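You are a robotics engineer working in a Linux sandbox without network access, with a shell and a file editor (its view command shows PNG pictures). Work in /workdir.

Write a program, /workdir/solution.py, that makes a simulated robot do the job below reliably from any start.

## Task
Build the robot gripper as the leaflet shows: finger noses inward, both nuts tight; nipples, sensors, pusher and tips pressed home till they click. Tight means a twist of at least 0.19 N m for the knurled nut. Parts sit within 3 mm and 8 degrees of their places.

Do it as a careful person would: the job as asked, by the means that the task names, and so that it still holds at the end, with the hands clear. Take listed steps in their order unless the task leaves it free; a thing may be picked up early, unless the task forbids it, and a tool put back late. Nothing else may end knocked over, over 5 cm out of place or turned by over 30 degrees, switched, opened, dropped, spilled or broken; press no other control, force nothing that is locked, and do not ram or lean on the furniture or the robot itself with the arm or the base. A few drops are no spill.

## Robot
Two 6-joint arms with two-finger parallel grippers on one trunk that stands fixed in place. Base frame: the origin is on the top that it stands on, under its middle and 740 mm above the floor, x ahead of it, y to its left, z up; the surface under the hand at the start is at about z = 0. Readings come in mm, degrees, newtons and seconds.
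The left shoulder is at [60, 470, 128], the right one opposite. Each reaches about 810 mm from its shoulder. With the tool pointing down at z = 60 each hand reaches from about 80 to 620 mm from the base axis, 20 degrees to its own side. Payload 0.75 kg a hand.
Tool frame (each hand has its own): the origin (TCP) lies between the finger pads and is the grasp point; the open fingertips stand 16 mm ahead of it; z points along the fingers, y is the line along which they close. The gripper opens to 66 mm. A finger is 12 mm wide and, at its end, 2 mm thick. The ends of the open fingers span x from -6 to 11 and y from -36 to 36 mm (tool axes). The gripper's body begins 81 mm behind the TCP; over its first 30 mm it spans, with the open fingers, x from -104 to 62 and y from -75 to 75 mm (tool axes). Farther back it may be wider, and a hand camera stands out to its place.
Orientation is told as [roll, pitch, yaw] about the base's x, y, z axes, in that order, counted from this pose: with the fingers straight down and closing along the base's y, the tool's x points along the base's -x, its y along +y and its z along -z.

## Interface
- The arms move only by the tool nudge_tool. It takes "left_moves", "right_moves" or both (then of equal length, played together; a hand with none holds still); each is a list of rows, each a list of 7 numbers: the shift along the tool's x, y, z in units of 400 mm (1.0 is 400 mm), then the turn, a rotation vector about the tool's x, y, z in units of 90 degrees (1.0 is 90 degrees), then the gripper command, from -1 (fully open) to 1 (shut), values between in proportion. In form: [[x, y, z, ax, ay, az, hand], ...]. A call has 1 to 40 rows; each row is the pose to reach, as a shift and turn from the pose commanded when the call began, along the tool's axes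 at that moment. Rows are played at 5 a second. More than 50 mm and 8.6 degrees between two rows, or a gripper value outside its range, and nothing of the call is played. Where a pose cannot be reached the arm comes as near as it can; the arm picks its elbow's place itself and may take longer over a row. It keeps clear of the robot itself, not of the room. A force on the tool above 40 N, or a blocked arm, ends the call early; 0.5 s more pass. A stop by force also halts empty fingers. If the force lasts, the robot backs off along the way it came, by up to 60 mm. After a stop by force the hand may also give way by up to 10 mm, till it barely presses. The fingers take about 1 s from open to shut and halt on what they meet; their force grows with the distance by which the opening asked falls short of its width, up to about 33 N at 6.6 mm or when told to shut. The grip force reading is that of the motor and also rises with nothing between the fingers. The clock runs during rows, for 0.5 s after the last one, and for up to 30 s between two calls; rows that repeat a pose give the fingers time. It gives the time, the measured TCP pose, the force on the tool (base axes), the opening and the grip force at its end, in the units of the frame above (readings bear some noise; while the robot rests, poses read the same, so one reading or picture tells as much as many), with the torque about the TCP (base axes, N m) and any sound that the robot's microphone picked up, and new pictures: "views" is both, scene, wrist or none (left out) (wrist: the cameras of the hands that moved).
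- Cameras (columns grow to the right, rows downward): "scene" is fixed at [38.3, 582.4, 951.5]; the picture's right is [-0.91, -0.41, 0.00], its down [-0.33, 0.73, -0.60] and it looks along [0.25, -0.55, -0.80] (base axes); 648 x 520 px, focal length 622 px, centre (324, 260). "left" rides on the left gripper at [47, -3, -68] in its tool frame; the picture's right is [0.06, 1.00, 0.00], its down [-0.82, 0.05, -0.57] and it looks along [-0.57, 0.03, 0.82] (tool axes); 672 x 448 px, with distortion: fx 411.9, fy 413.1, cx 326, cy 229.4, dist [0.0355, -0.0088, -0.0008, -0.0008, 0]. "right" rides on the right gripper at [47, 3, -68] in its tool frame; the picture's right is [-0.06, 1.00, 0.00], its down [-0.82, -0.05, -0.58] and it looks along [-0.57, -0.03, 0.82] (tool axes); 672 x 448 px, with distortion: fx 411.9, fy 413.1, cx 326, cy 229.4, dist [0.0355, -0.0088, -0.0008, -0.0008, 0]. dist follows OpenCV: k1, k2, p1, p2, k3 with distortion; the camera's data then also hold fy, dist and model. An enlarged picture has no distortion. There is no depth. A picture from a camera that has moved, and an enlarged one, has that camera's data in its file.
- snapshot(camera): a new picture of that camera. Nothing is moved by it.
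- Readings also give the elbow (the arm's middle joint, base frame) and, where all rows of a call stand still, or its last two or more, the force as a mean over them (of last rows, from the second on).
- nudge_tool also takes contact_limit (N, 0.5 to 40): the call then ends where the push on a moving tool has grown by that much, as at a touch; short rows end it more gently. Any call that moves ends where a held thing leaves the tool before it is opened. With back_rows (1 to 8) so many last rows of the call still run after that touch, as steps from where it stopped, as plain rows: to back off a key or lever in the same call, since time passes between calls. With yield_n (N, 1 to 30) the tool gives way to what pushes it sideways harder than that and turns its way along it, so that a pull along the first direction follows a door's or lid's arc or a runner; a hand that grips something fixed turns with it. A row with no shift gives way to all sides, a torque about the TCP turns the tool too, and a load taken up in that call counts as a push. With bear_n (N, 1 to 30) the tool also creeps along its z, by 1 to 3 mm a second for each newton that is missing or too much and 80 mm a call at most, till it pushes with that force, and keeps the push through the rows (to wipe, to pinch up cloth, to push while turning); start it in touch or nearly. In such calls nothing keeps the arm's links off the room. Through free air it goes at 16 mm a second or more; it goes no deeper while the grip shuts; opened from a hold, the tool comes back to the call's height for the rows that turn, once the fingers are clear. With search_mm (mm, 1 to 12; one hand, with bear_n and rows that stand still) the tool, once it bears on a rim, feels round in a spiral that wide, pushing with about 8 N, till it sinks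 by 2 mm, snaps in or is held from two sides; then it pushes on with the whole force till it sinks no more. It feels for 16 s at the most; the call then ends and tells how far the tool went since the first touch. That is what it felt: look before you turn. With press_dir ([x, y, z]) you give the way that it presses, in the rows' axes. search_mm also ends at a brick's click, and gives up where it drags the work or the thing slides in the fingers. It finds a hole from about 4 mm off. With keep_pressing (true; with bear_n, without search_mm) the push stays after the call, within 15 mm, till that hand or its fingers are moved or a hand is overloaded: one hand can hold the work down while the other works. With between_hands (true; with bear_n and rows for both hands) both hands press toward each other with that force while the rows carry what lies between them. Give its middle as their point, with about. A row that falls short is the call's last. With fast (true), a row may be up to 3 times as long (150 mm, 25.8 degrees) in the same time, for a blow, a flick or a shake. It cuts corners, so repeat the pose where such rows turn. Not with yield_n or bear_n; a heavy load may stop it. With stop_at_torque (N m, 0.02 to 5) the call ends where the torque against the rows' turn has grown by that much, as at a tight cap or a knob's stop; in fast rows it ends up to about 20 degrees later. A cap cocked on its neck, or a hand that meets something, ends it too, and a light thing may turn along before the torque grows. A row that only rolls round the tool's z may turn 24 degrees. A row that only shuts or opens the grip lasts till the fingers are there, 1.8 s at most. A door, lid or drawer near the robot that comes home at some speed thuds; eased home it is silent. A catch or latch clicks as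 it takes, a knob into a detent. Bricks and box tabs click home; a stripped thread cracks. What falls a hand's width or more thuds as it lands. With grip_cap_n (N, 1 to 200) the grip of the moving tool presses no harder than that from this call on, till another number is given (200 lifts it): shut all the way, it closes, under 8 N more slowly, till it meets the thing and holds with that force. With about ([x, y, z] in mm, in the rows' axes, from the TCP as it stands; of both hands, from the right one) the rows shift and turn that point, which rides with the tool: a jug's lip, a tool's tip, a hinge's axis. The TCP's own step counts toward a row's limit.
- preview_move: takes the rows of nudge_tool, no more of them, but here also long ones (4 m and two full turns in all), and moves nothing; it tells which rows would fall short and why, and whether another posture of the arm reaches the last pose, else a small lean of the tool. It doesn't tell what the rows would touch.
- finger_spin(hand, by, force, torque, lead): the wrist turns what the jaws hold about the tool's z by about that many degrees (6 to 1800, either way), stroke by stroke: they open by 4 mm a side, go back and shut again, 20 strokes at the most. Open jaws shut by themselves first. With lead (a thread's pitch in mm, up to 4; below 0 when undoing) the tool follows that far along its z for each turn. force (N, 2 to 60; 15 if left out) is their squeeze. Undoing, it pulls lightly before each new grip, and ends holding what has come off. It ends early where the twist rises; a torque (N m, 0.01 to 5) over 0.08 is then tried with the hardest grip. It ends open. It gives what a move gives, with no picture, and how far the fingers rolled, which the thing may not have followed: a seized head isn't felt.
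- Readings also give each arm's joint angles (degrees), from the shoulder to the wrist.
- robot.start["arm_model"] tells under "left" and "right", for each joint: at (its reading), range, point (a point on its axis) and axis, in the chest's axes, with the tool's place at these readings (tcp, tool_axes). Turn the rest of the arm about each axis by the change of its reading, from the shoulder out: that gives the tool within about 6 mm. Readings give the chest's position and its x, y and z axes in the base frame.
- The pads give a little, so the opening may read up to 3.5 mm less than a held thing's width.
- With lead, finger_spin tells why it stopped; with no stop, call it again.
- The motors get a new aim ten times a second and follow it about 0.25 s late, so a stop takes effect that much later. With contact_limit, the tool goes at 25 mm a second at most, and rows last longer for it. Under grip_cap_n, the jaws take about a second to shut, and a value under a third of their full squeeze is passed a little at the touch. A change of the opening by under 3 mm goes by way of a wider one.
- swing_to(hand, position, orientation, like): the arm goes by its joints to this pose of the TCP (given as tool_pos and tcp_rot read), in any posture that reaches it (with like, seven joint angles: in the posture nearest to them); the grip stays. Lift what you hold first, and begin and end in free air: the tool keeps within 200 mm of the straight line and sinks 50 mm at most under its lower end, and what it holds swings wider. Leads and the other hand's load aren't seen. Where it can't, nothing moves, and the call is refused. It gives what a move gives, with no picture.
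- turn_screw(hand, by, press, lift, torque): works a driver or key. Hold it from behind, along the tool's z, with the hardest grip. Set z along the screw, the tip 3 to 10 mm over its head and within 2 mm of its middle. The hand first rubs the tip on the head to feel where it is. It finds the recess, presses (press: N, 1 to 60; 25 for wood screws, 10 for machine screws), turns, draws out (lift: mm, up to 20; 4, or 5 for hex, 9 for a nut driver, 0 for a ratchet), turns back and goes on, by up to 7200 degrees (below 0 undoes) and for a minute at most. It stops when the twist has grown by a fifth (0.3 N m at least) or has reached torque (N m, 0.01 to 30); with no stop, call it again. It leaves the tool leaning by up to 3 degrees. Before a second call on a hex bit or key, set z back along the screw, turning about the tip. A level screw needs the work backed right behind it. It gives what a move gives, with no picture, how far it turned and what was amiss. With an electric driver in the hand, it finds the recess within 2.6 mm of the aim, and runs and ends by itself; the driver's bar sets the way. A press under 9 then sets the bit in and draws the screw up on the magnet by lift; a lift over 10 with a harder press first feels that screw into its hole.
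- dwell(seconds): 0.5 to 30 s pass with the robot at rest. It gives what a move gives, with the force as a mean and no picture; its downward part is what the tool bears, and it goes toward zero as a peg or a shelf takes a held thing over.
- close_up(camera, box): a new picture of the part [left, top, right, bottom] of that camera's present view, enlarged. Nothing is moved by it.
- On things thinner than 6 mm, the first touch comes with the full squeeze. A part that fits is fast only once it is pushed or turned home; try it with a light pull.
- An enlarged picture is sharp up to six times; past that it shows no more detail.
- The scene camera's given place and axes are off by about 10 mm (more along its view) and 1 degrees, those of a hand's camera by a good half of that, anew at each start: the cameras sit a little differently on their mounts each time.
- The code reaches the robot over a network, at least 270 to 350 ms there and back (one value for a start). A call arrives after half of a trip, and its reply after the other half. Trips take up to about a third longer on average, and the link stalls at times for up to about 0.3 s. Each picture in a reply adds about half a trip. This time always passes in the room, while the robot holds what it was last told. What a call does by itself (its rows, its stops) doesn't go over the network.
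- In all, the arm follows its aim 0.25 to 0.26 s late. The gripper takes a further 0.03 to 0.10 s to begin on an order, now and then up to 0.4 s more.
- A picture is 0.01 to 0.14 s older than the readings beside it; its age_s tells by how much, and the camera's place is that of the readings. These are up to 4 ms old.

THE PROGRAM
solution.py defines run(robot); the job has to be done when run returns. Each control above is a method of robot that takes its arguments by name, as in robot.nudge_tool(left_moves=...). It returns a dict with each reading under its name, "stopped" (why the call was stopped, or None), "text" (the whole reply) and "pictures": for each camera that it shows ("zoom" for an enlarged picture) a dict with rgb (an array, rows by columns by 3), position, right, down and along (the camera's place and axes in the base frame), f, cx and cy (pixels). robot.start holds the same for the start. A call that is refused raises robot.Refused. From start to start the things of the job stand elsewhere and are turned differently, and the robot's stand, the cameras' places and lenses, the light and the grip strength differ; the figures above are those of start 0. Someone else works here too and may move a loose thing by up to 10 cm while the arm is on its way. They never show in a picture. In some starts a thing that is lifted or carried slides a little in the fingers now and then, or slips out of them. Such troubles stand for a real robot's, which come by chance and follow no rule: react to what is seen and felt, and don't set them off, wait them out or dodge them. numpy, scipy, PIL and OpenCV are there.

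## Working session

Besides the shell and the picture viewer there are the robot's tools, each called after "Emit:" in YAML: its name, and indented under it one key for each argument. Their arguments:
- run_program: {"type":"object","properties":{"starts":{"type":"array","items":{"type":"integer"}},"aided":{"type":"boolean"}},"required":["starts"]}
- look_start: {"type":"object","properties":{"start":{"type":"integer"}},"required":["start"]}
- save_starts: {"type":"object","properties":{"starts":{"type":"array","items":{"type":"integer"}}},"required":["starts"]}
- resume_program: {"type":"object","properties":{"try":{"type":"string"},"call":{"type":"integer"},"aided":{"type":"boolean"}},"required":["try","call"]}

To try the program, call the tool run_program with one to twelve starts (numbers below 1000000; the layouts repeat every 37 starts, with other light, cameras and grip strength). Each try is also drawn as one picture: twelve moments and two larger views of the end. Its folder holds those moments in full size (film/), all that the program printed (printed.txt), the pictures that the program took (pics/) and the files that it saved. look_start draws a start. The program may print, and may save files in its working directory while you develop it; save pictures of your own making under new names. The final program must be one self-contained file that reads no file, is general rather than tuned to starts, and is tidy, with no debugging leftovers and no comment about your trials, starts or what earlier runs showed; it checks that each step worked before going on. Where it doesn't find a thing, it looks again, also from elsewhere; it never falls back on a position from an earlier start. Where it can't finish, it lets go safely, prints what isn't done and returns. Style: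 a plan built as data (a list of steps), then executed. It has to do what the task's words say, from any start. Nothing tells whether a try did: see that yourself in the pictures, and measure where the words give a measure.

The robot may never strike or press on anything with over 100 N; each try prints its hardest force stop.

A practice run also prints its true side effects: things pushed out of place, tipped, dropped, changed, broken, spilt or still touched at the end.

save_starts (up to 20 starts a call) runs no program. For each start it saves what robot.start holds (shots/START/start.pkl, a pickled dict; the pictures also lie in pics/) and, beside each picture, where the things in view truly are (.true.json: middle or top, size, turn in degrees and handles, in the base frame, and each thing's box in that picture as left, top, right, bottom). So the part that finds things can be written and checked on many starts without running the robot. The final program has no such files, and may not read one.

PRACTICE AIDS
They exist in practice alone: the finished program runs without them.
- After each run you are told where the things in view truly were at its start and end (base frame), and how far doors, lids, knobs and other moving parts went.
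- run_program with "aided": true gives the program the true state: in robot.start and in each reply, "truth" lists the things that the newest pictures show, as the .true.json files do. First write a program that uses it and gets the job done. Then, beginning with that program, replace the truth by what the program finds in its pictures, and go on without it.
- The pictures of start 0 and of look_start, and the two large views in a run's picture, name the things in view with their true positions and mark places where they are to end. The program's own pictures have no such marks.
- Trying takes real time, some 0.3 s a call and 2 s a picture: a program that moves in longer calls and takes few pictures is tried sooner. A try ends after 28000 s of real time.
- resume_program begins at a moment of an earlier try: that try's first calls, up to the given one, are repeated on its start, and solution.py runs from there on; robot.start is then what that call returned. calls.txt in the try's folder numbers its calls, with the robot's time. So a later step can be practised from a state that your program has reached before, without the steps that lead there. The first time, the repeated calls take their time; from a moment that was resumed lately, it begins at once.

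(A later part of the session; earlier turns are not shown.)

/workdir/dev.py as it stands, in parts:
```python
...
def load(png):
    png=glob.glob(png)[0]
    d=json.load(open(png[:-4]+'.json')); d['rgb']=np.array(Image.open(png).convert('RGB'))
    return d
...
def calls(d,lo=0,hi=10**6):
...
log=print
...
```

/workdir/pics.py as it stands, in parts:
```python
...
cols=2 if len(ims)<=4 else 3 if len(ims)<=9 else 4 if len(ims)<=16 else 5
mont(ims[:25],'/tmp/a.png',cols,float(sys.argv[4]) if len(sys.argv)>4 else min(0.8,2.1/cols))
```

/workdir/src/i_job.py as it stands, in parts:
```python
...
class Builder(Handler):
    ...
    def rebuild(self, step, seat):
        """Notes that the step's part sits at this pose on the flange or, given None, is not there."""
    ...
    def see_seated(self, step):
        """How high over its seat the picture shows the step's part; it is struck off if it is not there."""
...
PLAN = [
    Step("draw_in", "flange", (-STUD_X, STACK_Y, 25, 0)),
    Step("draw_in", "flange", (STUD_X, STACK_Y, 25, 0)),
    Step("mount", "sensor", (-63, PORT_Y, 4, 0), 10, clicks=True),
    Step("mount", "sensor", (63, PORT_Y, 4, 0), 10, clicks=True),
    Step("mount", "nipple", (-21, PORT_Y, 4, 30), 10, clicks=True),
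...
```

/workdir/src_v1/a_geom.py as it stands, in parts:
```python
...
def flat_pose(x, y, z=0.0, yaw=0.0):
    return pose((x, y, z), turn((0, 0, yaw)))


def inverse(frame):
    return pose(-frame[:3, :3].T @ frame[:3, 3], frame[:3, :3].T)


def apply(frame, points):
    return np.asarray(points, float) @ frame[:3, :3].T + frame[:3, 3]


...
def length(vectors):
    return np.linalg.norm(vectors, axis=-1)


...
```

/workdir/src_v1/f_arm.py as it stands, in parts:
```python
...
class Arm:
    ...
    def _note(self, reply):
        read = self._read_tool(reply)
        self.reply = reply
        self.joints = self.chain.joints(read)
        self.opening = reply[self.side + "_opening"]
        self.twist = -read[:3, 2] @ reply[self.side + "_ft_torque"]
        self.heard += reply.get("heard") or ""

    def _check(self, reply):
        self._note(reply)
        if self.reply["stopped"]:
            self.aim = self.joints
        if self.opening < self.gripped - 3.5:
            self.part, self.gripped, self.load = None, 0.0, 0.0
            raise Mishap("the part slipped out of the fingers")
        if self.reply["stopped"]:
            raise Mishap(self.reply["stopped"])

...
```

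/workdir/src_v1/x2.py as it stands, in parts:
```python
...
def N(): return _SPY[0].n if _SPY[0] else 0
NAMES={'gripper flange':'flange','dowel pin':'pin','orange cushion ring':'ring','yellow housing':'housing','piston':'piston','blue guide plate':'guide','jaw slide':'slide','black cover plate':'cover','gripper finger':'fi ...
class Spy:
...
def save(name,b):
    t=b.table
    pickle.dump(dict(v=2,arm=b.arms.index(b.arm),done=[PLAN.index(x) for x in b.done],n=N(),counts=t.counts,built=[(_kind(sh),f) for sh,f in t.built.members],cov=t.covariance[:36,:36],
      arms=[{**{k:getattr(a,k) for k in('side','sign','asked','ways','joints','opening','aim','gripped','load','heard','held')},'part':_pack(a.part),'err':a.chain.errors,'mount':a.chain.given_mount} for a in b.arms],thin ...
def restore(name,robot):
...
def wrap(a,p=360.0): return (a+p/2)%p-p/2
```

```bash
cd /workdir && sed -n 42,381p src/e_world.py; cat src/g_survey.py
```

```text
class Shot(Picture):
    """A picture of a hand camera, with the readings that go with it."""

    def __init__(self, data, chain, joints, opening):
        super().__init__(data)
        self.chain, self.joints = chain, joints
        self.jaws = jaws_shape(opening)
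        self.blocked = self.cover([(self.jaws, inverse(chain.mount))], 5)
        self.sightings = {}
        self.refresh()

    def refresh(self):
        self.camera = self.chain.camera(self.joints)
        self.slopes = self.chain.camera_slopes(self.joints)

    def frame(self, thing):
        return inverse(self.camera) @ thing.place

    def ground(self, pixels, height=0.0):
        """Where the pixels' rays come down to this height."""
        rays = self.rays(pixels) @ self.camera[:3, :3].T
        return self.camera[:3, 3] + rays * (height - self.camera[2, 3]) / np.minimum(rays[..., 2:], -0.05)

    def share(self, thing):
        """How much of the thing lies in the free part of the picture."""
        seen = apply(self.frame(thing), thing.shape.creases(4.0)[:, :3])
        return float(np.mean(self.shows(self.project(seen)) & (seen[:, 2] > 15)))

    def before(self, thing, things):
        """The (shape, frame) pairs of the things that may hide some of this one."""
        ray = apply(self.frame(thing), thing.shape.middle)
        others = [(other.shape, self.frame(other)) for other in things if other is not thing]
        return [(shape, frame) for shape, frame in others
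                if length(np.cross(unit(ray), apply(frame, shape.middle))) < shape.radius + thing.shape.radius]

    @cached_property
    def grey(self):
        """The colour of the bare table."""
        return np.median(self.colours(~self.blocked)[::17], 0)

    def coloured_like(self, kind, mask):
        """The share of the masked pixels that have the colour of this kind of thing."""
        logs = np.log((self.colours(mask) + 8) / (self.grey + 8))
        hue = np.cumsum((0, *TINTS.get(kind, (0, 0))))
        expected = np.minimum(logs[:, [hue.argmax()]] + hue.max() - hue, np.log(263 / (self.grey + 8)))
        doubt = 0.15 + 0.2 * self.glare.mean()
        alike = length(np.diff(logs - expected)) < doubt + 0.35 * length(np.diff(expected))
        if kind in TINTS:
            alike &= ~self.glare[mask]
        elif kind in ("cover", "rack", "pusher"):
            alike &= logs[:, 1] > -0.1 if kind == "pusher" else logs[:, 1] < -0.2
        return alike.sum() / max(len(alike), 1)

    def colour_fit(self, thing, frame):
        """That share among the pixels that the thing covers at this frame."""
        return self.coloured_like(thing.kind, self.cover([(thing.shape, frame)], -1) & ~self.blocked)

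    def way_up(self, thing, frame):
        """The shape of the thing at this frame: a standing cap is upside down if its dark bore shows."""
        top = thing.shape.corners[:, 2].max()
        pixels = np.array([self.project(apply(frame, at_height(polygon(radius, 12), top))) for radius in (1.5, 5)])
        if thing.kind not in CAPS or not thing.shape.is_round or not self.shows(pixels).all():
            return thing.shape
        bore, face = self.sample(pixels).sum(2)
        return rests(thing.kind)[-1 if np.percentile(bore, 25) < 0.75 * np.median(face) else 0]

    def blobs(self, things, gap):
        """The clusters of edges on the table that none of the things explains."""
        busy = (self.gradient[0] > 2.0) & ~self.blocked
        busy &= ~self.cover([(thing.shape, self.frame(thing)) for thing in things], 5)
        _, labels, stats, _ = cv2.connectedComponentsWithStats(busy.astype(np.uint8))
        busy &= stats[labels, cv2.CC_STAT_AREA] > 10
        brush = cv2.getStructuringElement(cv2.MORPH_ELLIPSE, (gap, gap))
        count, labels = cv2.connectedComponents(cv2.dilate(busy.astype(np.uint8), brush))
        for label in range(1, count):
            mask = busy & (labels == label)
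            pixels = np.argwhere(mask)[:, ::-1]
            points = self.ground(pixels, 15)
            slant = length(points - self.camera[:3, 3]) / self.camera[2, 3]
            usable = (slant < 1.75) & (abs(points[:, 0] - 320) < 400) & (abs(points[:, 1]) < 600)
            if usable.sum() > 40:
                spot, radius = cv2.minEnclosingCircle(points[usable, :2].astype(np.float32))
                whole = self.shows(np.argwhere(labels == label)[:, ::-1], 1).all()
                yield Blob(self, np.nonzero(mask), np.array(spot), radius, slant.mean() + (not whole))


@dataclass
class Blob:
    shot: Shot
    mask: tuple
    spot: np.ndarray
    radius: float
    awkwardness: float


class Map:
    """The places of the things and the errors of the arms, fitted to all sightings together."""

    def __init__(self, chains, fixtures):
        self.chains, self.fixtures = chains, fixtures
        self.things, self.shots, self.jaw_sightings, self.failed_grasps = [], [], [], []
        self.counts = {**LARGE, **SMALL}
        self.built = SHAPES["flange"]
        self.adjust()

    def columns(self):
        sizes = [len(chain.errors) for chain in self.chains] + [3] * len(self.things)
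        blocks = np.split(np.arange(sum(sizes)), np.cumsum(sizes)[:-1])
        return dict(zip(self.chains + self.things, blocks)), sum(sizes)

    def adjust(self, rounds=2):
        self.index, size = self.columns()
        for _ in range(rounds):
            stiffness, pull = np.eye(size) / 30 ** 2, np.zeros(size)
            for columns, slopes, weights, errors in self._terms():
                stiffness[np.ix_(columns, columns)] += slopes.T @ weights @ slopes
                pull[columns] += slopes.T @ weights @ errors
            self.covariance = np.linalg.inv(stiffness)
            step = self.covariance @ pull
            for chain in self.chains:
                chain.errors = chain.errors + step[self.index[chain]]
            for thing in self.things:
                x, y, yaw = step[self.index[thing]]
                thing.place = thing.place @ flat_pose(x, y, 0, yaw)
            for shot in self.shots:
                shot.refresh()

    def _terms(self):
        for chain in self.chains:
            yield self.index[chain], np.eye(len(chain.errors)), np.diag(chain.DOUBTS ** -2), -chain.errors
        for chain, frame, weights in self.jaw_sightings:
            yield (self.index[chain][12:], -retell(inverse(chain.mount)), weights,
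                   twist_between(inverse(chain.mount), frame))
        for shot in self.shots:
            if shot.sightings:
                yield self._shot_term(shot)

    def _shot_term(self, shot):
        things = list(shot.sightings)
        by_camera = np.vstack([-retell(shot.frame(thing)) for thing in things])
        errors = [twist_between(shot.frame(thing), shot.sightings[thing][0]) for thing in things]
        trust = [shot.sightings[thing][1] for thing in things]
        weights = block_diag(*trust)
        for _ in range(3):
            gain = np.linalg.solve(by_camera.T @ weights @ by_camera + np.linalg.inv(JITTER), by_camera.T @ weights)
            rests = errors - (by_camera @ gain @ np.ravel(errors)).reshape(-1, 6)
            reduced = weights - weights @ by_camera @ gain
            weights = block_diag(*(own / (1 + rest @ own @ rest / 30) for own, rest in zip(trust, rests)))
        columns = np.concatenate([self.index[item] for item in [shot.chain] + things])
        slopes = np.c_[by_camera @ shot.slopes, np.kron(np.eye(len(things)), np.eye(6)[:, FLAT])]
        return columns, slopes, reduced, np.ravel(errors)

    def slack(self, shot, thing, shift=0.5, yaw=0.5):
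        """The covariance of where the thing is expected in the shot, if it may be so far off."""
        by_camera = -retell(shot.frame(thing))
        columns, slopes = self.index[shot.chain], by_camera @ shot.slopes
        if thing in self.index:
            columns, slopes = np.r_[columns, self.index[thing]], np.c_[slopes, np.eye(6)[:, FLAT]]
        return (slopes @ self.covariance[np.ix_(columns, columns)] @ slopes.T
                + by_camera @ JITTER @ by_camera.T + spread(shift, shift, 0.1, 0.05, 0.05, yaw))

    def see_jaws(self, data, chain, opening):
        """Finds from the fingers' outline how the camera sits on its mount."""
        picture, shape = Picture(data), jaws_shape(opening)
        anchor = inverse(chain.mount)
        slack = retell(anchor) @ spread(*chain.DOUBTS[12:]) @ retell(anchor).T
        fits = []
        for depth in range(-15, 16, 5):
            frame = shifted(anchor, (0, 0, depth))
            for _, shift in picture.likely_shifts(shape, frame, 70, 3, count=1):
                moved = shifted(frame, np.r_[shift * frame[2, 3] / picture.focal, 0])
                fits.append(picture.fit(shape, moved, slack, (14, 10, 6, 4, 2.5, 1.5), anchor=anchor))
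        best = max(fits, key=lambda match: match.quality)
        if best.quality > 0.5:
            self.jaw_sightings.append((chain, *best.sighting()))
            self.adjust()

    @property
    def everything(self):
        return self.things + self.fixtures

    def match(self, shot, thing, shift=1.0, yaw=1.0):
        """Looks for the thing where the map expects it."""
        return shot.seek(thing.shape, shot.frame(thing), self.slack(shot, thing, shift, yaw),
                         shot.before(thing, self.everything))

    def sight(self, shot, thing):
        shot.sightings.pop(thing, None)
        if shot.share(thing) > (0.3 if thing.kind in LARGE else 0.7):
            found = self.match(shot, thing)
            if found.quality > 0.6 and (thing.kind in SMALL or shot.colour_fit(thing, found.frame) > 0.6):
                shot.sightings[thing] = found.sighting()
        return thing in shot.sightings

    def of_kind(self, kind):
        return [thing for thing in self.things if thing.kind == kind]

    def missing(self, kinds):
        return [kind for kind in kinds if len(self.of_kind(kind)) < self.counts[kind]]

    def is_free(self, spot):
        point = np.array([[*spot, 5.0]])
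        return all(thing.distances(point)[0] > 5 for thing in self.everything)

    def guess(self, blob, kind, shape):
        """The best match of this shape to the blob, or None if it is no such thing."""
        shot, mixed = blob.shot, len(shape.members) > 1
        if blob.radius < 0.35 * shape.radius or shot.coloured_like(kind, blob.mask) < 0.03:
            return None
        trial = Thing(kind, flat_pose(*blob.spot), shape)
        slack = self.slack(shot, trial, min(abs(blob.radius - shape.radius), 90) / 3 + 3, 10)
        yaws = 360 if abs(shape.rest[2, 2]) < 0.99 else SYMMETRY.get(kind, 0)
        match = shot.seek(shape, shot.frame(trial), slack, shot.before(trial, self.everything), yaws, 4)
        trial.place = shot.camera @ match.frame
        colour = shot.colour_fit(trial, match.frame)
        shown = shot.share(trial) * len(match.points) / (len(shot.outline(shape, match.frame)[0]) + 1)
        if kind in LARGE and not mixed:
            likely = match.quality > 0.7 and match.weakest > 0.55 and colour > 0.65
        else:
            likely = match.quality > 0.55 and (mixed or colour > 0.4)
        log2('  large', kind, round(match.quality, 2), round(colour, 2), round(shown, 2)) if kind in LARGE and match.quality > 0.65 else 0
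        if likely and shown > 0.65 and length(trial.spot - blob.spot) < blob.radius + 5:
            return match
        return None

    def discover_large(self, shot):
        for kind in self.missing(LARGE):
            shape = self.built if kind == "flange" else SHAPES[kind]
            for blob in shot.blobs(self.everything, 25):
                match = self.guess(blob, kind, shape)
                thing = match and Thing(kind, levelled(shot.camera @ match.frame), shape)
                if thing and gap_between(shape, thing.place, self.everything) > -4:
                    self.things.append(thing)
                    if shot in self.shots:
                        shot.sightings[thing] = match.sighting()
                        self.sight_everywhere(thing)
                    break

    def sight_everywhere(self, thing):
        self.adjust()
        for shot in sorted(self.shots, key=lambda shot: -shot.share(thing)):
            if thing not in shot.sightings and self.sight(shot, thing):
                self.adjust()

    def identify(self, blob, forms, shots):
        """The thing that explains the blob best, judged in several shots; None if there is none."""
        options = []
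        for kind, shape in forms:
            match = self.guess(blob, kind, shape)
            if match:
                thing = Thing(kind, levelled(blob.shot.camera @ match.frame), shape)
                views = [shot for shot in shots if shot is not blob.shot and shot.share(thing) > 0.9]
                views.sort(key=lambda shot: length(shot.camera[:2, 3] - thing.spot))
                matches = [self.match(shot, thing, 1, 2) for shot in views[:3]]
                matches = [match] + [view for view in matches if len(view.points) > 10]
                thing.evidence = np.mean([view.evidence for view in matches])
                log2('    ?', blob.spot.round(), round(blob.radius), kind, round(lean_of(shape.rest)), thing.spot.round(), round(thing.evidence, 1), [round(view.quality, 2) for view in matches])
                if np.mean([view.quality for view in matches]) > 0.58:
                    options.append(replace(thing, shape=blob.shot.way_up(thing, match.frame)))
        return max(options, key=lambda option: option.evidence, default=None)

    def discover_small(self, shots, forms):
        """Explains the blobs by these (kind, shape) pairs; of too many of a kind the best are kept."""
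        blobs = [blob for shot in shots for blob in shot.blobs(self.everything, 9)]
        for blob in sorted(blobs, key=lambda blob: blob.awkwardness + blob.radius / 100):
            if blob.radius < 70 and self.is_free(blob.spot):
                thing = self.identify(blob, forms, shots)
                if thing and self.is_free(thing.spot):
                    self.things.append(thing)
        for kind in SMALL:
            for thing in sorted(self.of_kind(kind), key=lambda thing: -thing.evidence)[self.counts[kind]:]:
                self.things.remove(thing)

    def discover_missing(self, shots):
        for _ in range(2):
            forms = [(kind, shape) for kind in self.missing(SMALL) for shape in rests(kind)]
            if forms:
                self.discover_small(shots, forms)

    def calibrate(self):
        """Finds the large things, and by them the errors of the arms."""
        for shot in self.shots:
            self.discover_large(shot)
        for thing in self.things:
            self.sight_everywhere(thing)

    def take_in(self, other):
        """Adds the map that one arm has made; the things that were known before tie the arms together."""
        self.shots += other.shots
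        self.jaw_sightings += other.jaw_sightings
        for thing in other.things:
            twin = next(iter(self.of_kind(thing.kind)), thing)
            flip = flat_pose(0, 0, 0, 180 * round(yaw_of(inverse(thing.place) @ twin.place) / 180))
            apart = twist_between(thing.place @ flip, twin.place)
            for shot in other.shots:
                frame, weights = shot.sightings.pop(thing, (None, None))
                if frame is not None and length(apart[:3]) < 110 and length(apart[3:]) < 15:
                    shot.sightings[twin] = frame @ flip, retell(flip) @ weights @ retell(flip).T
            if twin is thing:
                self.things.append(thing)
        self.adjust(4)

    def study(self):
        """Completes the map: first the large things, then the small ones."""
        for thing in self.things:
            self.sight_everywhere(thing)
        for doubt in (25, 25, 6):
            self.refine_leaflet(doubt)
        self.calibrate()
        self.discover_small(self.shots, [(kind, SHAPES[kind]) for kind in SMALL])
        self.discover_missing(self.shots)
        for shot, thing in itertools.product(self.shots, self.things):
            self.sight(shot, thing)
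        self.adjust(3)
        self.shots = []

    def review(self, shots):
        """Forgets the things that these shots do not bear out, and looks in them for all that are missing."""
        for thing in list(self.things):
            views = [self.match(shot, thing) for shot in shots
                     if shot.share(thing) > (0.5 if thing.kind in LARGE else 0.9)]
            qualities = [view.quality for view in views if len(view.points) > 15]
            if qualities and np.mean(qualities) < 0.5:
                log('    forget', thing.kind, thing.spot.round(), np.round(qualities, 2))
                self.things.remove(thing)
        for shot in shots:
            self.discover_large(shot)
        self.discover_missing(shots)

    def refine_leaflet(self, doubt):
        """Moves the leaflet to the place near by that the shots together bear out best."""
        leaflet = self.fixtures[-1]
        views = sorted(self.shots, key=lambda shot: -shot.share(leaflet))[:10]
        wide, close = spread(doubt, doubt, 0.5, 0.1, 0.1, 1.5), spread(1, 1, 0.3, 0.1, 0.1, 0.2)

        def support(place):
            return sum(shot.fit(leaflet.shape, inverse(shot.camera) @ place, close, (5, 2)).evidence for shot in views)

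        leaflet.place = max((levelled(shot.camera @ shot.seek(leaflet.shape, shot.frame(leaflet), wide).frame)
                             for shot in views), key=support)

SURVEY = [(180, 15, 0, -15), (300, -5, 30, -15), (360, 5, 0, 0), (360, 25, -30, -15), (420, 35, 30, -15),
          (420, 35, -30, -15), (440, 48, -60, 10), (420, 55, -30, -15), (300, 45, -150, -15),
          (300, 65, 0, 0), (470, 65, 120, -15), (360, 65, 150, -15), (300, 45, 120, -15),
          (240, 35, 150, -15)]
PARKED = (200, 0)


def find_leaflet(data):
    """The leaflet as the scene camera shows it."""
    picture, shape, camera = Picture(data), SHAPES["leaflet"], camera_pose(data)
    best = max((picture.seek(shape, inverse(camera) @ flat_pose(x, y), spread(25, 25, 10, 1, 1, 4))
                for x in (470, 560, 650) for y in (-200, -100, 0, 100, 200, 300)),
               key=lambda match: match.evidence)
    place = camera @ best.frame
    ray = place[:3, 3] - camera[:3, 3]
    return Thing("leaflet", levelled(shifted(place, -ray * place[2, 3] / ray[2])))


def survey(robot, arms):
    """Looks the table over with each arm in turn, and makes the map."""
    for arm in arms:
        arm.swing(arm.polar(*PARKED))
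    fixtures = [Thing("trunk", pose())] + [Thing("mount", flat_pose(*arm.chain.shoulder[:2])) for arm in arms]
    fixtures.append(find_leaflet(robot.snapshot(camera="scene")["pictures"]["scene"]))
    table = Map([arm.chain for arm in arms], fixtures)
    for arm in arms:
        half = Map([arm.chain], fixtures)
        half.see_jaws(robot.snapshot(camera=arm.side)["pictures"][arm.side], arm.chain, arm.opening)
        for view in SURVEY:
            arm.swing(arm.polar(*view))
            half.shots.append(arm.look())
        arm.swing(arm.polar(*PARKED))
        half.calibrate()
        table.take_in(half)
    table.study()
    return table
```

```bash
cd /workdir && grep -n "def evidence" -B14 -A14 src/c_view.py; echo; grep "?.*nut" runs/068_start89/log2.txt | grep -- "\[ -[0-9]*\. -[34][0-9][0-9]\.\]" | head -8; grep "?.*finger" runs/068_start78/log2.txt | awk '{print}' | grep -- "-5[45][0-9]\.\]\|\[1[67][0-9]\. -[34][0-9]\.\]" | sed -n 1,50p | cut -c1-120
```

```text
234-        return np.minimum(self.clear / 0.35, self.worth) * near
235-
236-    @property
237-    def quality(self):
238-        """The share of the expected edges that the picture bears out."""
239-        return float(self.scores.sum() / self.worth.sum()) if len(self.points) >= 6 else 0.0
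240-
241-    @property
242-    def weakest(self):
243-        """That share among the edges of the direction that fits worst."""
244-        weights = (self.normals @ polygon(1, 12)[:6].T) ** 4
245-        return float(np.min((self.scores @ weights + 4 * self.quality) / (self.worth @ weights + 4)))
246-
247-    @property
248:    def evidence(self):
249-        return (self.quality - 0.4) * np.sqrt(self.worth.sum())
250-

? [ -17. -390.] 40 nut 46 [ -35. -398.] 1.6 [0.69]
? [ 242. -553.] 59 finger 0 [ 215. -546.] 2.0 [0.57]
? [ 376. -583.] 56 finger 162 [ 374. -546.] 2.1 [0.58]
? [ 376. -583.] 56 finger 162 [ 374. -546.] 2.1 [0.58]
? [ 375. -584.] 56 finger 162 [ 374. -546.] 2.2 [0.58]
? [ 244. -554.] 62 finger 0 [ 216. -549.] 3.1 [0.66]
? [ 244. -554.] 62 finger 160 [ 216. -544.] 1.8 [0.58]
? [ 244. -553.] 62 finger 0 [ 216. -548.] 2.6 [0.62]
? [ 254. -589.] 55 finger 160 [ 215. -557.] 2.3 [0.6]
? [168. -46.] 29 finger 0 [171. -42.] 3.1 [0.66]
? [168. -46.] 29 finger 74 [171. -48.] 1.9 [0.55]
? [168. -46.] 29 finger 162 [169. -43.] 3.3 [0.76]
? [168. -46.] 29 finger 162 [170. -46.] 2.7 [0.62]
? [ 374. -583.] 55 finger 162 [ 372. -546.] -0.3 [0.58, 0.13]
? [ 244. -553.] 63 finger 0 [ 216. -548.] 2.7 [0.63]
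? [ 374. -583.] 55 finger 162 [ 376. -546.] -0.2 [0.55, 0.17]
? [ 374. -583.] 55 finger 162 [ 380. -546.] -0.3 [0.56, 0.15]
? [ 245. -553.] 62 finger 0 [ 216. -548.] 2.6 [0.62]
? [ 374. -583.] 55 finger 162 [ 376. -546.] -0.3 [0.55, 0.17]
? [ 244. -554.] 62 finger 0 [ 216. -548.] 3.1 [0.66]
? [ 244. -554.] 62 finger 160 [ 216. -544.] 1.8 [0.58]
? [ 373. -584.] 55 finger 162 [ 392. -546.] 2.2 [0.57]
? [ 373. -584.] 55 finger 162 [ 373. -546.] -0.2 [0.57, 0.15]
? [ 254. -589.] 55 finger 90 [ 215. -558.] 2.1 [0.56]
? [ 244. -553.] 63 finger 0 [ 215. -548.] 2.9 [0.65]
? [ 244. -553.] 63 finger 74 [ 215. -560.] 2.1 [0.57]
? [ 244. -553.] 63 finger 90 [ 215. -558.] 2.1 [0.56]
? [ 244. -553.] 63 finger 160 [ 216. -543.] 1.9 [0.59]
? [ 244. -554.] 62 finger 0 [ 216. -548.] 2.7 [0.63]
? [ 244. -554.] 62 finger 160 [ 216. -544.] 1.7 [0.57]
? [ 244. -554.] 62 finger 0 [ 216. -548.] 2.4 [0.61]
? [ 244. -554.] 62 finger 160 [ 216. -544.] 1.5 [0.55]
? [ 374. -583.] 54 finger 162 [ 392. -546.] 2.1 [0.56]
? [ 374. -583.] 54 finger 162 [ 376. -546.] -0.2 [0.6, 0.12]
? [ 245. -554.] 63 finger 0 [ 215. -548.] 3.1 [0.67]
? [ 245. -554.] 63 finger 90 [ 215. -555.] 2.1 [0.57]
? [ 245. -554.] 63 finger 160 [ 216. -544.] 1.6 [0.56]
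? [ 373. -584.] 55 finger 162 [ 383. -546.] 2.0 [0.55]
? [ 245. -554.] 63 finger 0 [ 216. -548.] 2.8 [0.64]
? [ 245. -554.] 63 finger 74 [ 215. -560.] 2.0 [0.56]
? [ 372. -584.] 53 finger 162 [ 375. -546.] -0.4 [0.57, 0.13]
? [ 244. -554.] 62 finger 0 [ 216. -549.] 2.2 [0.59]
? [ 375. -583.] 54 finger 162 [ 377. -546.] -0.1 [0.58, 0.17]
? [ 244. -553.] 62 finger 0 [ 215. -548.] 2.4 [0.61]
```

```bash
cd /workdir && cat pics.py mont.py; python3 - <<'E'
from dev import *
ims=[]
for d,ns in (('068_start78',(874,951,1021,1022,1023,1061)),('068_start89',(871,873,874))):
    for n,name,k,r in calls(d,min(ns),max(ns)):
        if n in ns:
            for c,p in r['pictures'].items():
                im=cv2.resize(p['rgb'],None,fx=.75,fy=.75,interpolation=cv2.INTER_AREA);cv2.putText(im,f'{d} {n}',(5,20),0,.6,(255,255,0),2);ims.append(im)
while len(ims)%3: ims.append(ims[0]*0)
Image.fromarray(np.vstack([np.hstack(ims[i:i+3]) for i in range(0,len(ims),3)])).save('/tmp/a.png')
E
```

```text
from dev import *
d=sys.argv[1];lo,hi=(int(sys.argv[2]),int(sys.argv[3])) if len(sys.argv)>3 else (0,10**6)
ims=[]
for n,name,k,r in calls(d,lo,hi):
    if lo<=n<=hi:
        for c,p in r['pictures'].items():
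            im=np.array(p['rgb']).copy();cv2.putText(im,str(n),(5,440),0,1,(255,255,0),2);ims.append(im)
cols=2 if len(ims)<=4 else 3 if len(ims)<=9 else 4 if len(ims)<=16 else 5
mont(ims[:25],'/tmp/a.png',cols,float(sys.argv[4]) if len(sys.argv)>4 else min(0.8,2.1/cols))
import sys
from PIL import Image
def mont(files,out,cols=3,scale=1.0):
    ims=[Image.open(f).convert('RGB') if isinstance(f,str) else Image.fromarray(f) for f in files]
    w=max(i.width for i in ims);h=max(i.height for i in ims)
    rows=(len(ims)+cols-1)//cols
    W=Image.new('RGB',(w*min(cols,len(ims)),h*rows))
    for i,im in enumerate(ims): W.paste(im,(w*(i%cols),h*(i//cols)))
    if scale!=1: W=W.resize((int(W.width*scale),int(W.height*scale)),Image.LANCZOS)
    W.save(out)
if __name__=='__main__':
    mont(sys.argv[4:],sys.argv[1],int(sys.argv[2]),float(sys.argv[3]))
```

View /tmp/a.png

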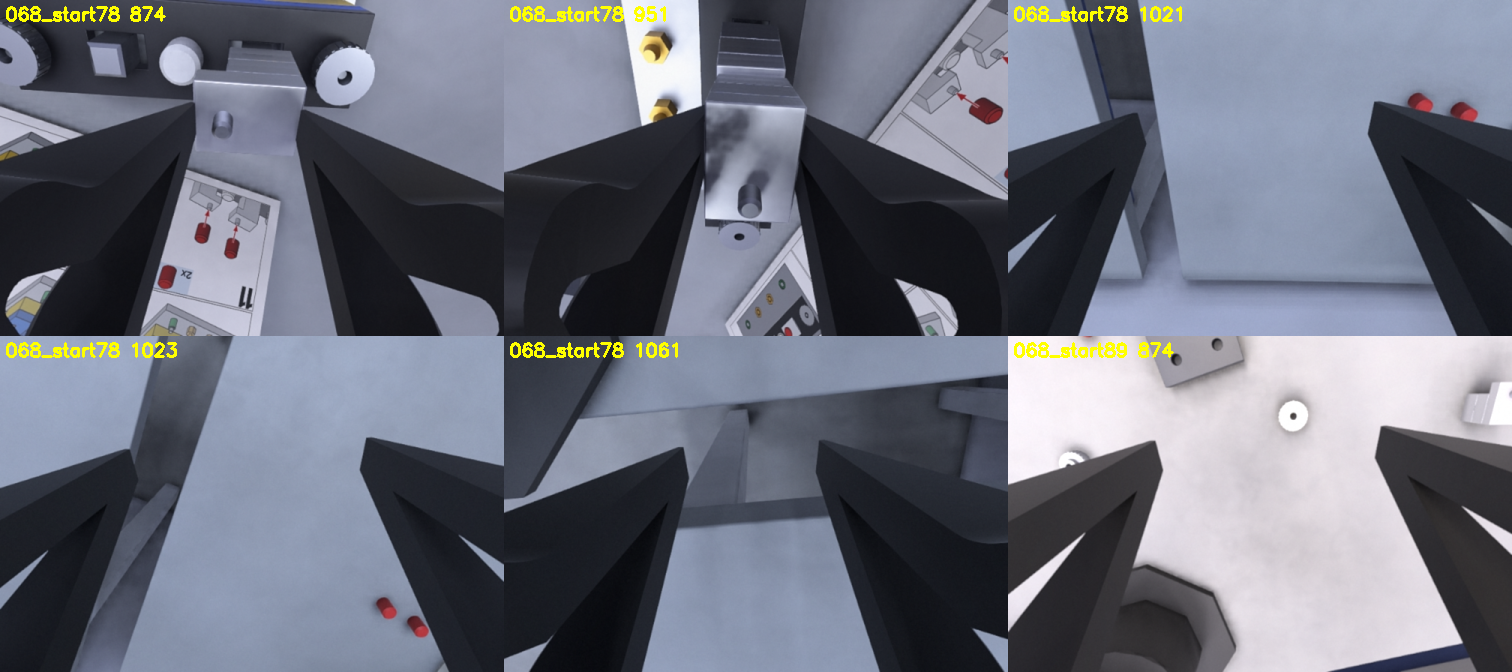

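```bash
cd /workdir && grep -H "^!!.*\(slipped\|left the tool\)" runs/0[4-6]*/log.txt | sed 's/runs.//; s/.log.txt:!!//; s/the part slipped out of the fingers//; s/stopped in row.*measured one/LEFT/' | cut -c1-70 | sort -u -k3 | head -60
cat > seatq.py <<'E'
from dev import *
import dev,re
out=[]
for d in sys.argv[1:]:
    L=open(f'runs/{d}/log.txt').read().split('\n')
    st_=[(int(l.split()[2]),int(l.split()[8])) for l in L if l.startswith('=== STEP') and l.split()[6]=='1']
    want={n:i for i,n in st_ if i>2 and PLAN[i-1].action=='mount'}
    f=open(f'runs/{d}/calls.pkl','rb')
    while True:
        try: n,name,k,r=pickle.load(f)
        except Exception: break
        if n not in want or not r['pictures']: continue
        for p in r['pictures'].values(): p['rgb']=cv2.imdecode(p['rgb'],1)
        i=want[n]
        for j in [i-1]+[j for j in range(i,min(i+3,24)) if PLAN[j].action=='mount']:
            b=restore(f'runs/{d}/s{n}.pkl',None);b.arm._note(r);step=PLAN[j];got=[]
            if j>=i: b.rebuild(step,flat_pose(*step.seat))
            dev.log=lambda *a: got.append(a) if '  seated' in a[:2] else 0
            try: b.see_seated(step)
            except Mishap: pass
            if got: print(d,n,step.kind,'there' if j<i else 'absent',got[0][3],got[0][4],round(got[0][5][2],1),flush=True)
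E
(python3 seatq.py 068_start71 068_start89 068_start92 068_start94 068_start96 > /tmp/q1.txt 2>&1 &); python3 seatq.py 068_start98 068_start99 068_start100 068_start78 068_start108 > /tmp/q2.txt 2>&1; sleep 5
python3 - <<'E'
import collections,numpy as np
R=collections.defaultdict(list)
for l in open('/tmp/q1.txt').readlines()+open('/tmp/q2.txt').readlines():
    w=l.split()
    if len(w)==7 and int(w[5])>30: R[w[2],w[3]].append(float(w[4]))
    elif len(w)!=7: print(l)
for k in sorted(R):
    v=sorted(R[k]);print(k,len(v),v[:4] if k[1]=='there' else v[-5:],np.median(v))
E
```

```text
068_start89 865  [ 117.06 -252.99 198.99] 1117.4
045_start12 327  [ 135.26 -184.11 199.88] 674.7
053_start37 258  [ 157. -271.21 199.42] 459.8
068_start89 595  [ 205.16 -296.05 72.32] 685.2
064_start83 310  [ 248.79 -310.93 200.26] 600.3
056_start48 579  [ 256.36 -365.34 69.88] 886.6
068_start78 424  [ 291.45 -369.2 69.27] 770.3
056_start42 391  [ 311.33 -256.4 72.53] 665.7
046_start1 609  [ 382.41 -268.75 64.4 ] 1223.6
068_start89 783  [ 73.07 -55.66 59.92] 1018.5
064_start56 878  [125.05 166.59 86.19] 1350.0
050_start21 262  [152.88 212.39 69.54] 520.8
045_start13 816  [154.59 -26.13 197.17] 1549.2
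068_start98 512  [166.21 -39.87 64.7 ] 1036.5
057_start62 446  [168.26 18.94 201.85] 858.4
050_start21 365  [246.94 210.88 200.38] 734.2
057_start59 271  [288.63 225.06 203.42] 459.8
064_start74 240  [317.66 -19.03 168.05] 453.9
057_start56 602  [369.83 339.44 58.75] 787.6
068_start78 879  [389. 166. 119.56] 1649.3
056_start42 448  [409.07 378.11 58.87] 789.4
056_start55 562 LEFT [263.1 106.15 86.09] 1173.4
056_start55 543 LEFT [281.49 120.52 85.94] 1137.6
056_start55 524 LEFT [286.24 117.24 85.77] 1100.6
056_start55 505 LEFT [295.14 98.33 87.01] 1059.3
056_start55 486 LEFT [300.64 77.93 85.32] 1017.9
050_start24 589 LEFT [305.01 42.14 87.62] 1102.4
056_start55 467 LEFT [327.87 75.69 85.42] 954.9
068_start71 561 LEFT [380.74 206.7 87.48] 1138.5
Still running in the background as job /tmp/bash_jobs.1000/1177de8aab6f (pid 1151).
```

```bash
cd /workdir; wc -l /tmp/q?.txt; ps aux --sort=-%cpu | head -5 | cut -c1-150; cat > qs.py <<'E'
import collections,numpy as np
R=collections.defaultdict(list)
for l in open('/tmp/q1.txt').readlines()+open('/tmp/q2.txt').readlines():
    w=l.split()
    if len(w)==7 and int(w[5])>30: R[w[2],w[3]].append(float(w[4]))
    elif len(w)!=7: print(l)
for k in sorted(R):
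    v=sorted(R[k]);print(k,len(v),v[:4] if k[1]=='there' else v[-5:],np.median(v))
E
python3 qs.py; awk '/=== STEP 17/{f=1} /=== STEP 20/{f=0} f' runs/068_start71/log.txt | grep "STEP\|wrung\|TIGHT\|!!\|##" | cut -c1-160; grep -A8 "DRAW OUT" runs/068_start{71,108}/log.txt -h | cut -c1-170
```

```text
  293 /tmp/q1.txt
  292 /tmp/q2.txt
  585 total
USER       PID %CPU %MEM    VSZ   RSS TTY      STAT START   TIME COMMAND
root         1  0.5  0.3  68112 14972 ?        S<Ll Dec23   6:49 /process_api --firecracker-init --addr 0.0.0.0:2024 --max-ws-buffer-size 32768 --bloc
('cover', 'absent') 24 [0.48, 0.49, 0.49, 0.51, 0.51] 0.43
('cover', 'there') 8 [0.85, 0.88, 0.88, 0.88] 0.88
('finger', 'absent') 11 [0.38, 0.4, 0.44, 0.46, 0.67] 0.35
('finger', 'there') 12 [0.73, 0.75, 0.77, 0.78] 0.82
('guide', 'absent') 27 [0.37, 0.38, 0.4, 0.42, 0.44] 0.23
('guide', 'there') 8 [0.9, 0.92, 0.92, 0.93] 0.935
('housing', 'absent') 29 [0.39, 0.39, 0.46, 0.46, 0.46] 0.3
('housing', 'there') 10 [0.97, 0.98, 0.98, 0.98] 0.985
('nipple', 'absent') 22 [0.3, 0.32, 0.33, 0.37, 0.39] 0.17
('nipple', 'there') 20 [0.86, 0.88, 0.88, 0.88] 0.91
('nut', 'absent') 6 [0.13, 0.13, 0.13, 0.2, 0.34] 0.13
('nut', 'there') 15 [0.46, 0.81, 0.82, 0.83] 0.85
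('pin', 'absent') 29 [0.35, 0.37, 0.4, 0.4, 0.41] 0.23
('pin', 'there') 20 [0.86, 0.88, 0.89, 0.89] 0.915
('piston', 'absent') 24 [0.43, 0.43, 0.44, 0.45, 0.47] 0.3
('piston', 'there') 9 [0.85, 0.85, 0.91, 0.92] 0.93
('pusher', 'absent') 23 [0.41, 0.41, 0.42, 0.44, 0.46] 0.32
('pusher', 'there') 8 [0.86, 0.87, 0.91, 0.92] 0.92
('ring', 'absent') 21 [0.25, 0.26, 0.26, 0.26, 0.28] 0.21
('ring', 'there') 10 [0.9, 0.95, 0.95, 0.95] 0.97
('sensor', 'there') 20 [0.78, 0.82, 0.82, 0.82] 0.86
('slide', 'absent') 49 [0.61, 0.61, 0.65, 0.67, 0.68] 0.29
('slide', 'there') 16 [0.85, 0.86, 0.87, 0.87] 0.89
('tip', 'absent') 22 [0.44, 0.45, 0.46, 0.47, 0.5] 0.315
('tip', 'there') 6 [0.8, 0.86, 0.86, 0.88] 0.87
=== STEP 17 tighten nut try 1 call 472 t 956.4
## 472 tighten left -139.085851995032 140.91414800496804 [ -40. 15. 97. 0. 68. -140.]
482 wrung []
486 wrung []
490 wrung []
494 wrung []
498 wrung []
502 wrung []
506 wrung []
522 wrung [-3 -5 -3 -4 -3 -2 -2 0 -1 -5 -1 4]
531 wrung [ 2 17 15 18 12 0]
537 wrung [ 0 14 19]
542 wrung [13 1]
!! 561 stopped in row 3 (left hand): the held thing left the tool; the commanded pose is now the measured one [380.74 206.7 87.48] 1138.5
=== STEP 17 tighten nut try 2 call 561 t 1138.5
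## 571 tighten left -139.08313503471211 140.91686496528786 [ -41. 12. 102. 0. 66. -140.]
584 wrung [ 9 18 15 15 8]
612 wrung [10 6 -2 16 22 18 15 11 15 3 9 19 28 24 17 10 9 8 13 17 21 18]
632 wrung [ 7 21 18 19 13 11 11 5 22 26 20 19 1 6]
646 wrung [11 5 2 9 19 20 20 18]
658 wrung [16 10 4 -1 18 30]
678 wrung [ 9 9 15 18 6 0 20 26 23 18 13 10 6 7]
TIGHT [0.26 0.26 0.28 0.3 ] 0.1 5 22.0
=== STEP 18 mount nut try 1 call 681 t 1340.7
## 681 nut 0 [ 255. -216.] right [194. 0.] cost 4.1 lean 0 joints [ 53. 7. 124. 0. 49. -6.] [74. 34. 80. 0. 66. -1.]
=== STEP 18 mount nut try 2 call 697 t 1377.4
## 697 nut 0 [193. 0.] left direct cost 1.7 lean 0 joints [-74. 34. 80. 0. 66. 1.] [-52. 35. 64. 0. 81. -1.]
=== STEP 19 tighten nut try 1 call 717 t 1414.4
## 717 tighten left -139.09619529695715 140.90380470304288 [ -52. 35. 65. 0. 80. -140.]
727 wrung []
737 wrung []
741 wrung []
748 wrung []
758 wrung []
765 wrung []
775 wrung []
794 wrung [ 0 7 1 0 0 -2 0 1 3 -2 -2 11]
804 wrung [20 17 12 13]
818 wrung [ 9 18 15 16 7]
829 wrung [ 7 14 11 6 -2]
840 wrung [ 7 14 10 9 -4]
852 wrung [ 7 14 12 7 5 5]
863 wrung [ 0 15 7 5 2]
873 wrung [-2 15 10 11]
888 wrung [-6 16 15 8 7 -2]
900 wrung [-4 18 13 13 7 -1 4 17 22]
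TIGHT [0.18 0.18 0.2 0.22] 0.13 2 21.8
=== STEP 19 tighten nut try 2 call 903 t 1765.0
## 903 tighten left -139.0958890926714 140.9041109073286 [ -52. 34. 66. 0. 80. -140.]
920 wrung [ 1 19 14 15 8 6 8 24]
927 wrung [ 8 22 15 15]
936 wrung [ 3 21 17 17 9 12]
945 wrung [ 2 21 14]
956 wrung [ 0 20 19 15 13]
TIGHT [0.21 0.21 0.22 0.24] 0.1 5 22.2
=== STEP 19 tighten nut try 3 call 959 t 1859.5
## 959 tighten left -139.09579424226274 140.9042057577373 [ -52. 34. 67. 0. 79. -140.]
977 wrung [ 5 23 19 12 13 11]
986 wrung [ 6 19 17]
999 wrung [ 7 28 18 17 18 13 12]
1014 wrung [ 7 21 23 15 13 11 1 11 29]
1023 wrung [ 8 22 25]
TIGHT [0.23 0.25 0.28 0.29] 0.1 5 21.9
## 403 DRAW OUT cover left [-120. 0. 0. 0. 0. 0.] 7.331465653031087 lean 0 [-71.5 0. 17.3] [-1. -0. 0.]
406 seen cover 0.9 0.89 533 [ 0.76 -0.23 0.18 0.03 0.01 0.01]
408 l at part miss [ 0.3 -0. -0. ] [-0.2 -0.1 0.1] F [1.6, -0.4, 2.7] open 60.4
409 l shut miss [-0. 0.5 -0.5] [-0.2 -0. 0.1] F [-3.3, 1.3, 2.6] open 45.6
410 l dragged miss [-1.8 -0.6 -0.2] [ 0. -0.2 -0. ] F [8.8, -3.3, -2.8] open 45.6
412 l open pos [449.6 365.3 17.2] F [-4.6, 0.8, 0.2] open 62.6
413 seen cover 0.91 0.89 532 [-0.12 -0.26 0.37 0.07 0. 0.05]
=== STEP 14 mount cover try 2 call 413 t 839.4
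## 413 cover 0 [452. 293.] left direct cost 3.4 lean 0 joints [-25. 24. 98. 0. 58. 64.] [-47. 27. 83. 0. 70. 41.]
--
## 392 DRAW OUT cover left [-105. 0. 0. 0. 0. 0.] 7.307468410738725 lean 0 [-71.5 0. 17.3] [-1. -0. 0.]
395 seen cover 0.92 0.91 532 [ 0.72 -0.51 0.39 0.01 0.06 0.03]
397 l at part miss [ 0.8 0.3 -0.1] [-0.1 -0.4 -0. ] F [1.9, 0.2, 2.9] open 60.3
398 l shut miss [-2. 0.4 -1.3] [ 0.2 0. -0.1] F [2.1, -0.1, 5.3] open 45.5
399 l dragged miss [-1.2 -1.4 -1. ] [0.1 0.1 0.1] F [8.5, -2.4, -4.0] open 45.5
401 l open pos [451.3 349.3 16.3] F [-0.4, 0.4, -0.1] open 62.5
402 seen cover 0.91 0.9 533 [-0.4 -1.48 0.47 0.02 0.03 0.68]
=== STEP 14 mount cover try 2 call 402 t 825.3
## 402 cover 0 [454. 277.] left direct cost 3.5 lean 0 joints [-26. 26. 96. 0. 59. 62.] [-47. 27. 83. 0. 70. 41.]
```

```bash
cd /workdir && pkill -f seatq.py; grep -H "TIGHT" runs/0[56]*/log.txt | sed 's/runs.//; s/.log.txt:TIGHT//' | awk '{print $NF, $0}' | sort -n | head -24 | cut -d' ' -f2-; grep "nut there 0.46\|finger absent 0.67\|slide absent 0.6" /tmp/q?.txt
python3 - <<'E'
import glob,collections
R=collections.defaultdict(list)
for f in glob.glob('/workdir/runs/05[3-9]*/log.txt')+glob.glob('/workdir/runs/06*/log.txt'):
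    for l in open(f):
        w=l.split()
        if len(w)>4 and w[1]=='seated' and int(w[4])>30: R[w[2]].append((float(w[3]),f[14:-8].replace('_start','/'),w[0]))
for k,v in R.items(): print(k,len(v),[' '.join(map(str,x)) for x in sorted(v)[:9] if x[0]<0.7])
E
```

```text
050_start20 [0.21 0.21 0.21 0.24] 0.14 4 19.6
050_start20 [0.28 0.28 0.29 0.31] 0.1 4 20.0
050_start20 [0.2 0.21 0.23 0.26] 0.14 4 20.1
050_start20 [0.23 0.25 0.28 0.29] 0.1 4 20.3
068_start98 [0.19 0.19 0.22 0.27] 0.14 4 20.8
068_start98 [0.18 0.18 0.19 0.23] 0.16 2 20.9
068_start71 [0.18 0.18 0.2 0.22] 0.13 2 21.8
068_start71 [0.23 0.25 0.28 0.29] 0.1 5 21.9
068_start71 [0.26 0.26 0.28 0.3 ] 0.1 5 22.0
068_start71 [0.21 0.21 0.22 0.24] 0.1 5 22.2
050_start26 [0.2 0.21 0.24 0.27] 0.12 4 23.0
050_start26 [0.24 0.24 0.24 0.25] 0.14 4 23.0
050_start26 [0.27 0.27 0.27 0.3 ] 0.1 4 23.4
053_start49 [0.24 0.24 0.27 0.27] 0.13 4 23.7
053_start49 [0.24 0.25 0.27 0.28] 0.13 4 23.8
053_start51 [0.24 0.24 0.25 0.29] 0.1 4 23.8
053_start51 [0.25 0.26 0.26 0.3 ] 0.1 4 24.0
064_start83 [0.25 0.25 0.26 0.27] 0.11 5 24.2
064_start83 [0.25 0.25 0.27 0.31] 0.1 5 24.2
053_start41 [0.21 0.21 0.24 0.26] 0.1 4 24.5
057_start55 [0.26 0.28 0.29 0.35] 0.12 5 24.7
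057_start55 [0.25 0.27 0.27 0.32] 0.12 5 24.8
053_start41 [0.24 0.25 0.26 0.29] 0.1 4 24.9
056_start55 [0.27 0.28 0.33 0.33] 0.1 5 25.0
/tmp/q1.txt:068_start71 331 slide absent 0.61 100 4.2
/tmp/q1.txt:068_start71 717 finger absent 0.67 32 -0.3
/tmp/q1.txt:068_start89 648 slide absent 0.67 109 3.8
/tmp/q1.txt:068_start92 266 slide absent 0.65 86 4.4
/tmp/q1.txt:068_start94 354 slide absent 0.68 77 5.1
/tmp/q2.txt:068_start98 407 slide absent 0.61 113 3.7
/tmp/q2.txt:068_start100 696 nut there 0.46 96 -0.8
sensor 100 ['0.69 056/47 212']
nipple 99 ['0.5 057/59 119', '0.58 057/57 138', '0.64 056/38 134']
ring 49 []
pin 95 []
housing 46 []
piston 46 []
guide 46 []
slide 92 []
cover 46 []
pusher 44 []
nut 1183 ['0.26 068/98 544', '0.39 053/25 677', '0.43 068/99 749', '0.46 068/100 696', '0.54 057/62 602', '0.55 056/52 635', '0.58 056/52 730', '0.59 057/62 609', '0.61 056/52 695']
finger 84 []
tip 84 ['0.67 064/87 1050']
```

```bash
cd /workdir && cat > nutang.py <<'E'
from dev import *
for d in sys.argv[1:]:
    L=open(f'runs/{d}/log.txt').read().split('\n')
    S=[(int(l.split()[8]),int(l.split()[2])) for l in L if l.startswith('=== STEP')]
    ev={int(l.split()[0]):l for l in L if ' wrung' in l or ' ran ' in l}
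    f=open(f'runs/{d}/calls.pkl','rb');out={17:[],19:[]};last=None
    while True:
        try: n,name,k,r=pickle.load(f)
        except Exception: break
        i=([s for c,s in S if c<n] or [0])[-1]
        if i not in out: continue
        for l in L:
            if l.startswith(f'{n} ') and ' ran ' in l: out[i].append('r'+l.split()[3])
            if l.startswith(f'{n} wrung') and '[]' not in l: out[i].append(l.split('wrung ')[1].replace('[ ','['))
        T=r.get('truth') if r['pictures'] else None
        fl=[t for t in T or [] if t['name']=='gripper flange']
        if fl:
            F=flat_pose(*fl[0]['centre'][:2],0,fl[0]['yaw'])
            for t in T:
                if t['name']=='knurled nut' and length(apply(inverse(F),t['centre'])[:2]-PLAN[i].seat[:2])<5:
                    a=f"<{wrap(t['yaw']-fl[0]['yaw']):.0f}>"
                    if out[i][-1:]!=[a]: out[i].append(a)
    for i in out:
        j=next((j for j,x in enumerate(out[i]) if x[0]=='['),0)
        print(d,i,' '.join(out[i][max(j-2,0):]))
E
python3 nutang.py 068_start71 068_start98 068_start108 068_start94 068_start99
```

```text
068_start71 17 r279 r96 [-3 -5 -3 -4 -3 -2 -2 0 -1 -5 -1 4] [2 17 15 18 12 0] [0 14 19] [13 1] [9 18 15 15 8] [10 6 -2 16 22 18 15 11 15 3 9 19 28 24 17 10 9 8 13 17 21 18] [7 21 18 19 13 11 11 5 22 26 20 19 1 6] [11 5 2 9 19 20 20 18] [16 10 4 -1 18 30] [9 9 15 18 6 0 20 26 23 18 13 10 6 7]
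068_start71 19 r279 r98 [0 7 1 0 0 -2 0 1 3 -2 -2 11] [20 17 12 13] [9 18 15 16 7] [7 14 11 6 -2] [7 14 10 9 -4] [7 14 12 7 5 5] [0 15 7 5 2] [-2 15 10 11] [-6 16 15 8 7 -2] [-4 18 13 13 7 -1 4 17 22] [1 19 14 15 8 6 8 24] [8 22 15 15] [3 21 17 17 9 12] [2 21 14] [0 20 19 15 13] [5 23 19 12 13 11] [6 19 17] [7 28 18 17 18 13 12] [7 21 23 15 13 11 1 11 29] [8 22 25]
068_start98 17 <-41> r98 [-3 1 -5 1 1 -2 1 -4 -6 0 4 4] <49> [1 12 16 19 19 14 15] <24> [12 9 7 4 0 0] <22> [16 9 16 7 3] <21> [22 12 13 6 8] <20> [15 9 10 8 4 3] <19> [9 15 14 7 5 0 -7] <18> [16 12 8] <17> [15 16 13 9 7 2 3 5 14 19 19 12 9 5 0 12 19 18 16 14 8 3 -1 7 17 14 14 4 7 15] <14> [11 16 14 14 9 13 -1 -2 14 27] <13>
068_start98 19 <177> r99 [-6 0 -1 -4 -4 -3 -2 -1 -4 -3 -4 8] <-93> [7 18 10 10 7 -2 1 7] <-109> [6 11 15] <-110> [3 16 18 9 7 4] <-111> [8 13 11 14] <-112> [0 12 15 19 13] <-113> [8 4 10 6] <-113> [3 9 7 13 15 13 9 6] <-114> [9 6 6 6 23 9 12 15 -3] <-115> [6 3 9 8 2 -6 8 16 16] <-116>
068_start108 17 <-11> r95 [3 4 1 5 -1 2 1 10 9 13 13 18 18 22 31 34 29] <110>
068_start108 19 <-42> r98 [2 2 1 4 0 -2 2 5 14 14 18 21 28 26 23 21 16 9] <65> [40 33 27 21 19 11] <59> [26 37 22 28 21 17] <58>
068_start94 17 <-55> r95 [2 1 2 -2 3 1 3 5 5 23 22 18 14 8 15 26 27] <56> [40 25 24 16 14 13 27 35 37] <47>
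068_start94 19 <-127> r97 [1 2 2 -1 -1 3 2 12 14 17 19 23 21 15 12 1] <0> [19 31 34 31] <-7>
068_start99 17 <29> r98 [-4 4 -3 -4 -9 -3 1 -5 9 11 10 15 17 17 -6 2] <157> [15 18 6 -1 3 6 14] <153> [17 17 11 8 4 4] <152> [20 16 10 9 2] <151> [23 21] <150> [25 15 15 12] <149> [18 21 16 8 8 -1 2 10] <148> [18 26 15 17 10] <147>
068_start99 19 <-135> r96 [0 4 4 5 2 2 3 6 13 16 17 17 16 21 26 17 21 16 7] <-16> [24 19 15 11 10] <-17> [24 19 21 12 10 7 1 17] <-19> [20 25 21 14 11 6 9 7 24 22 22 18 16 8 2 4 23 22 24 16] <-23> [12 30 21 14 18 9] <-24>
```

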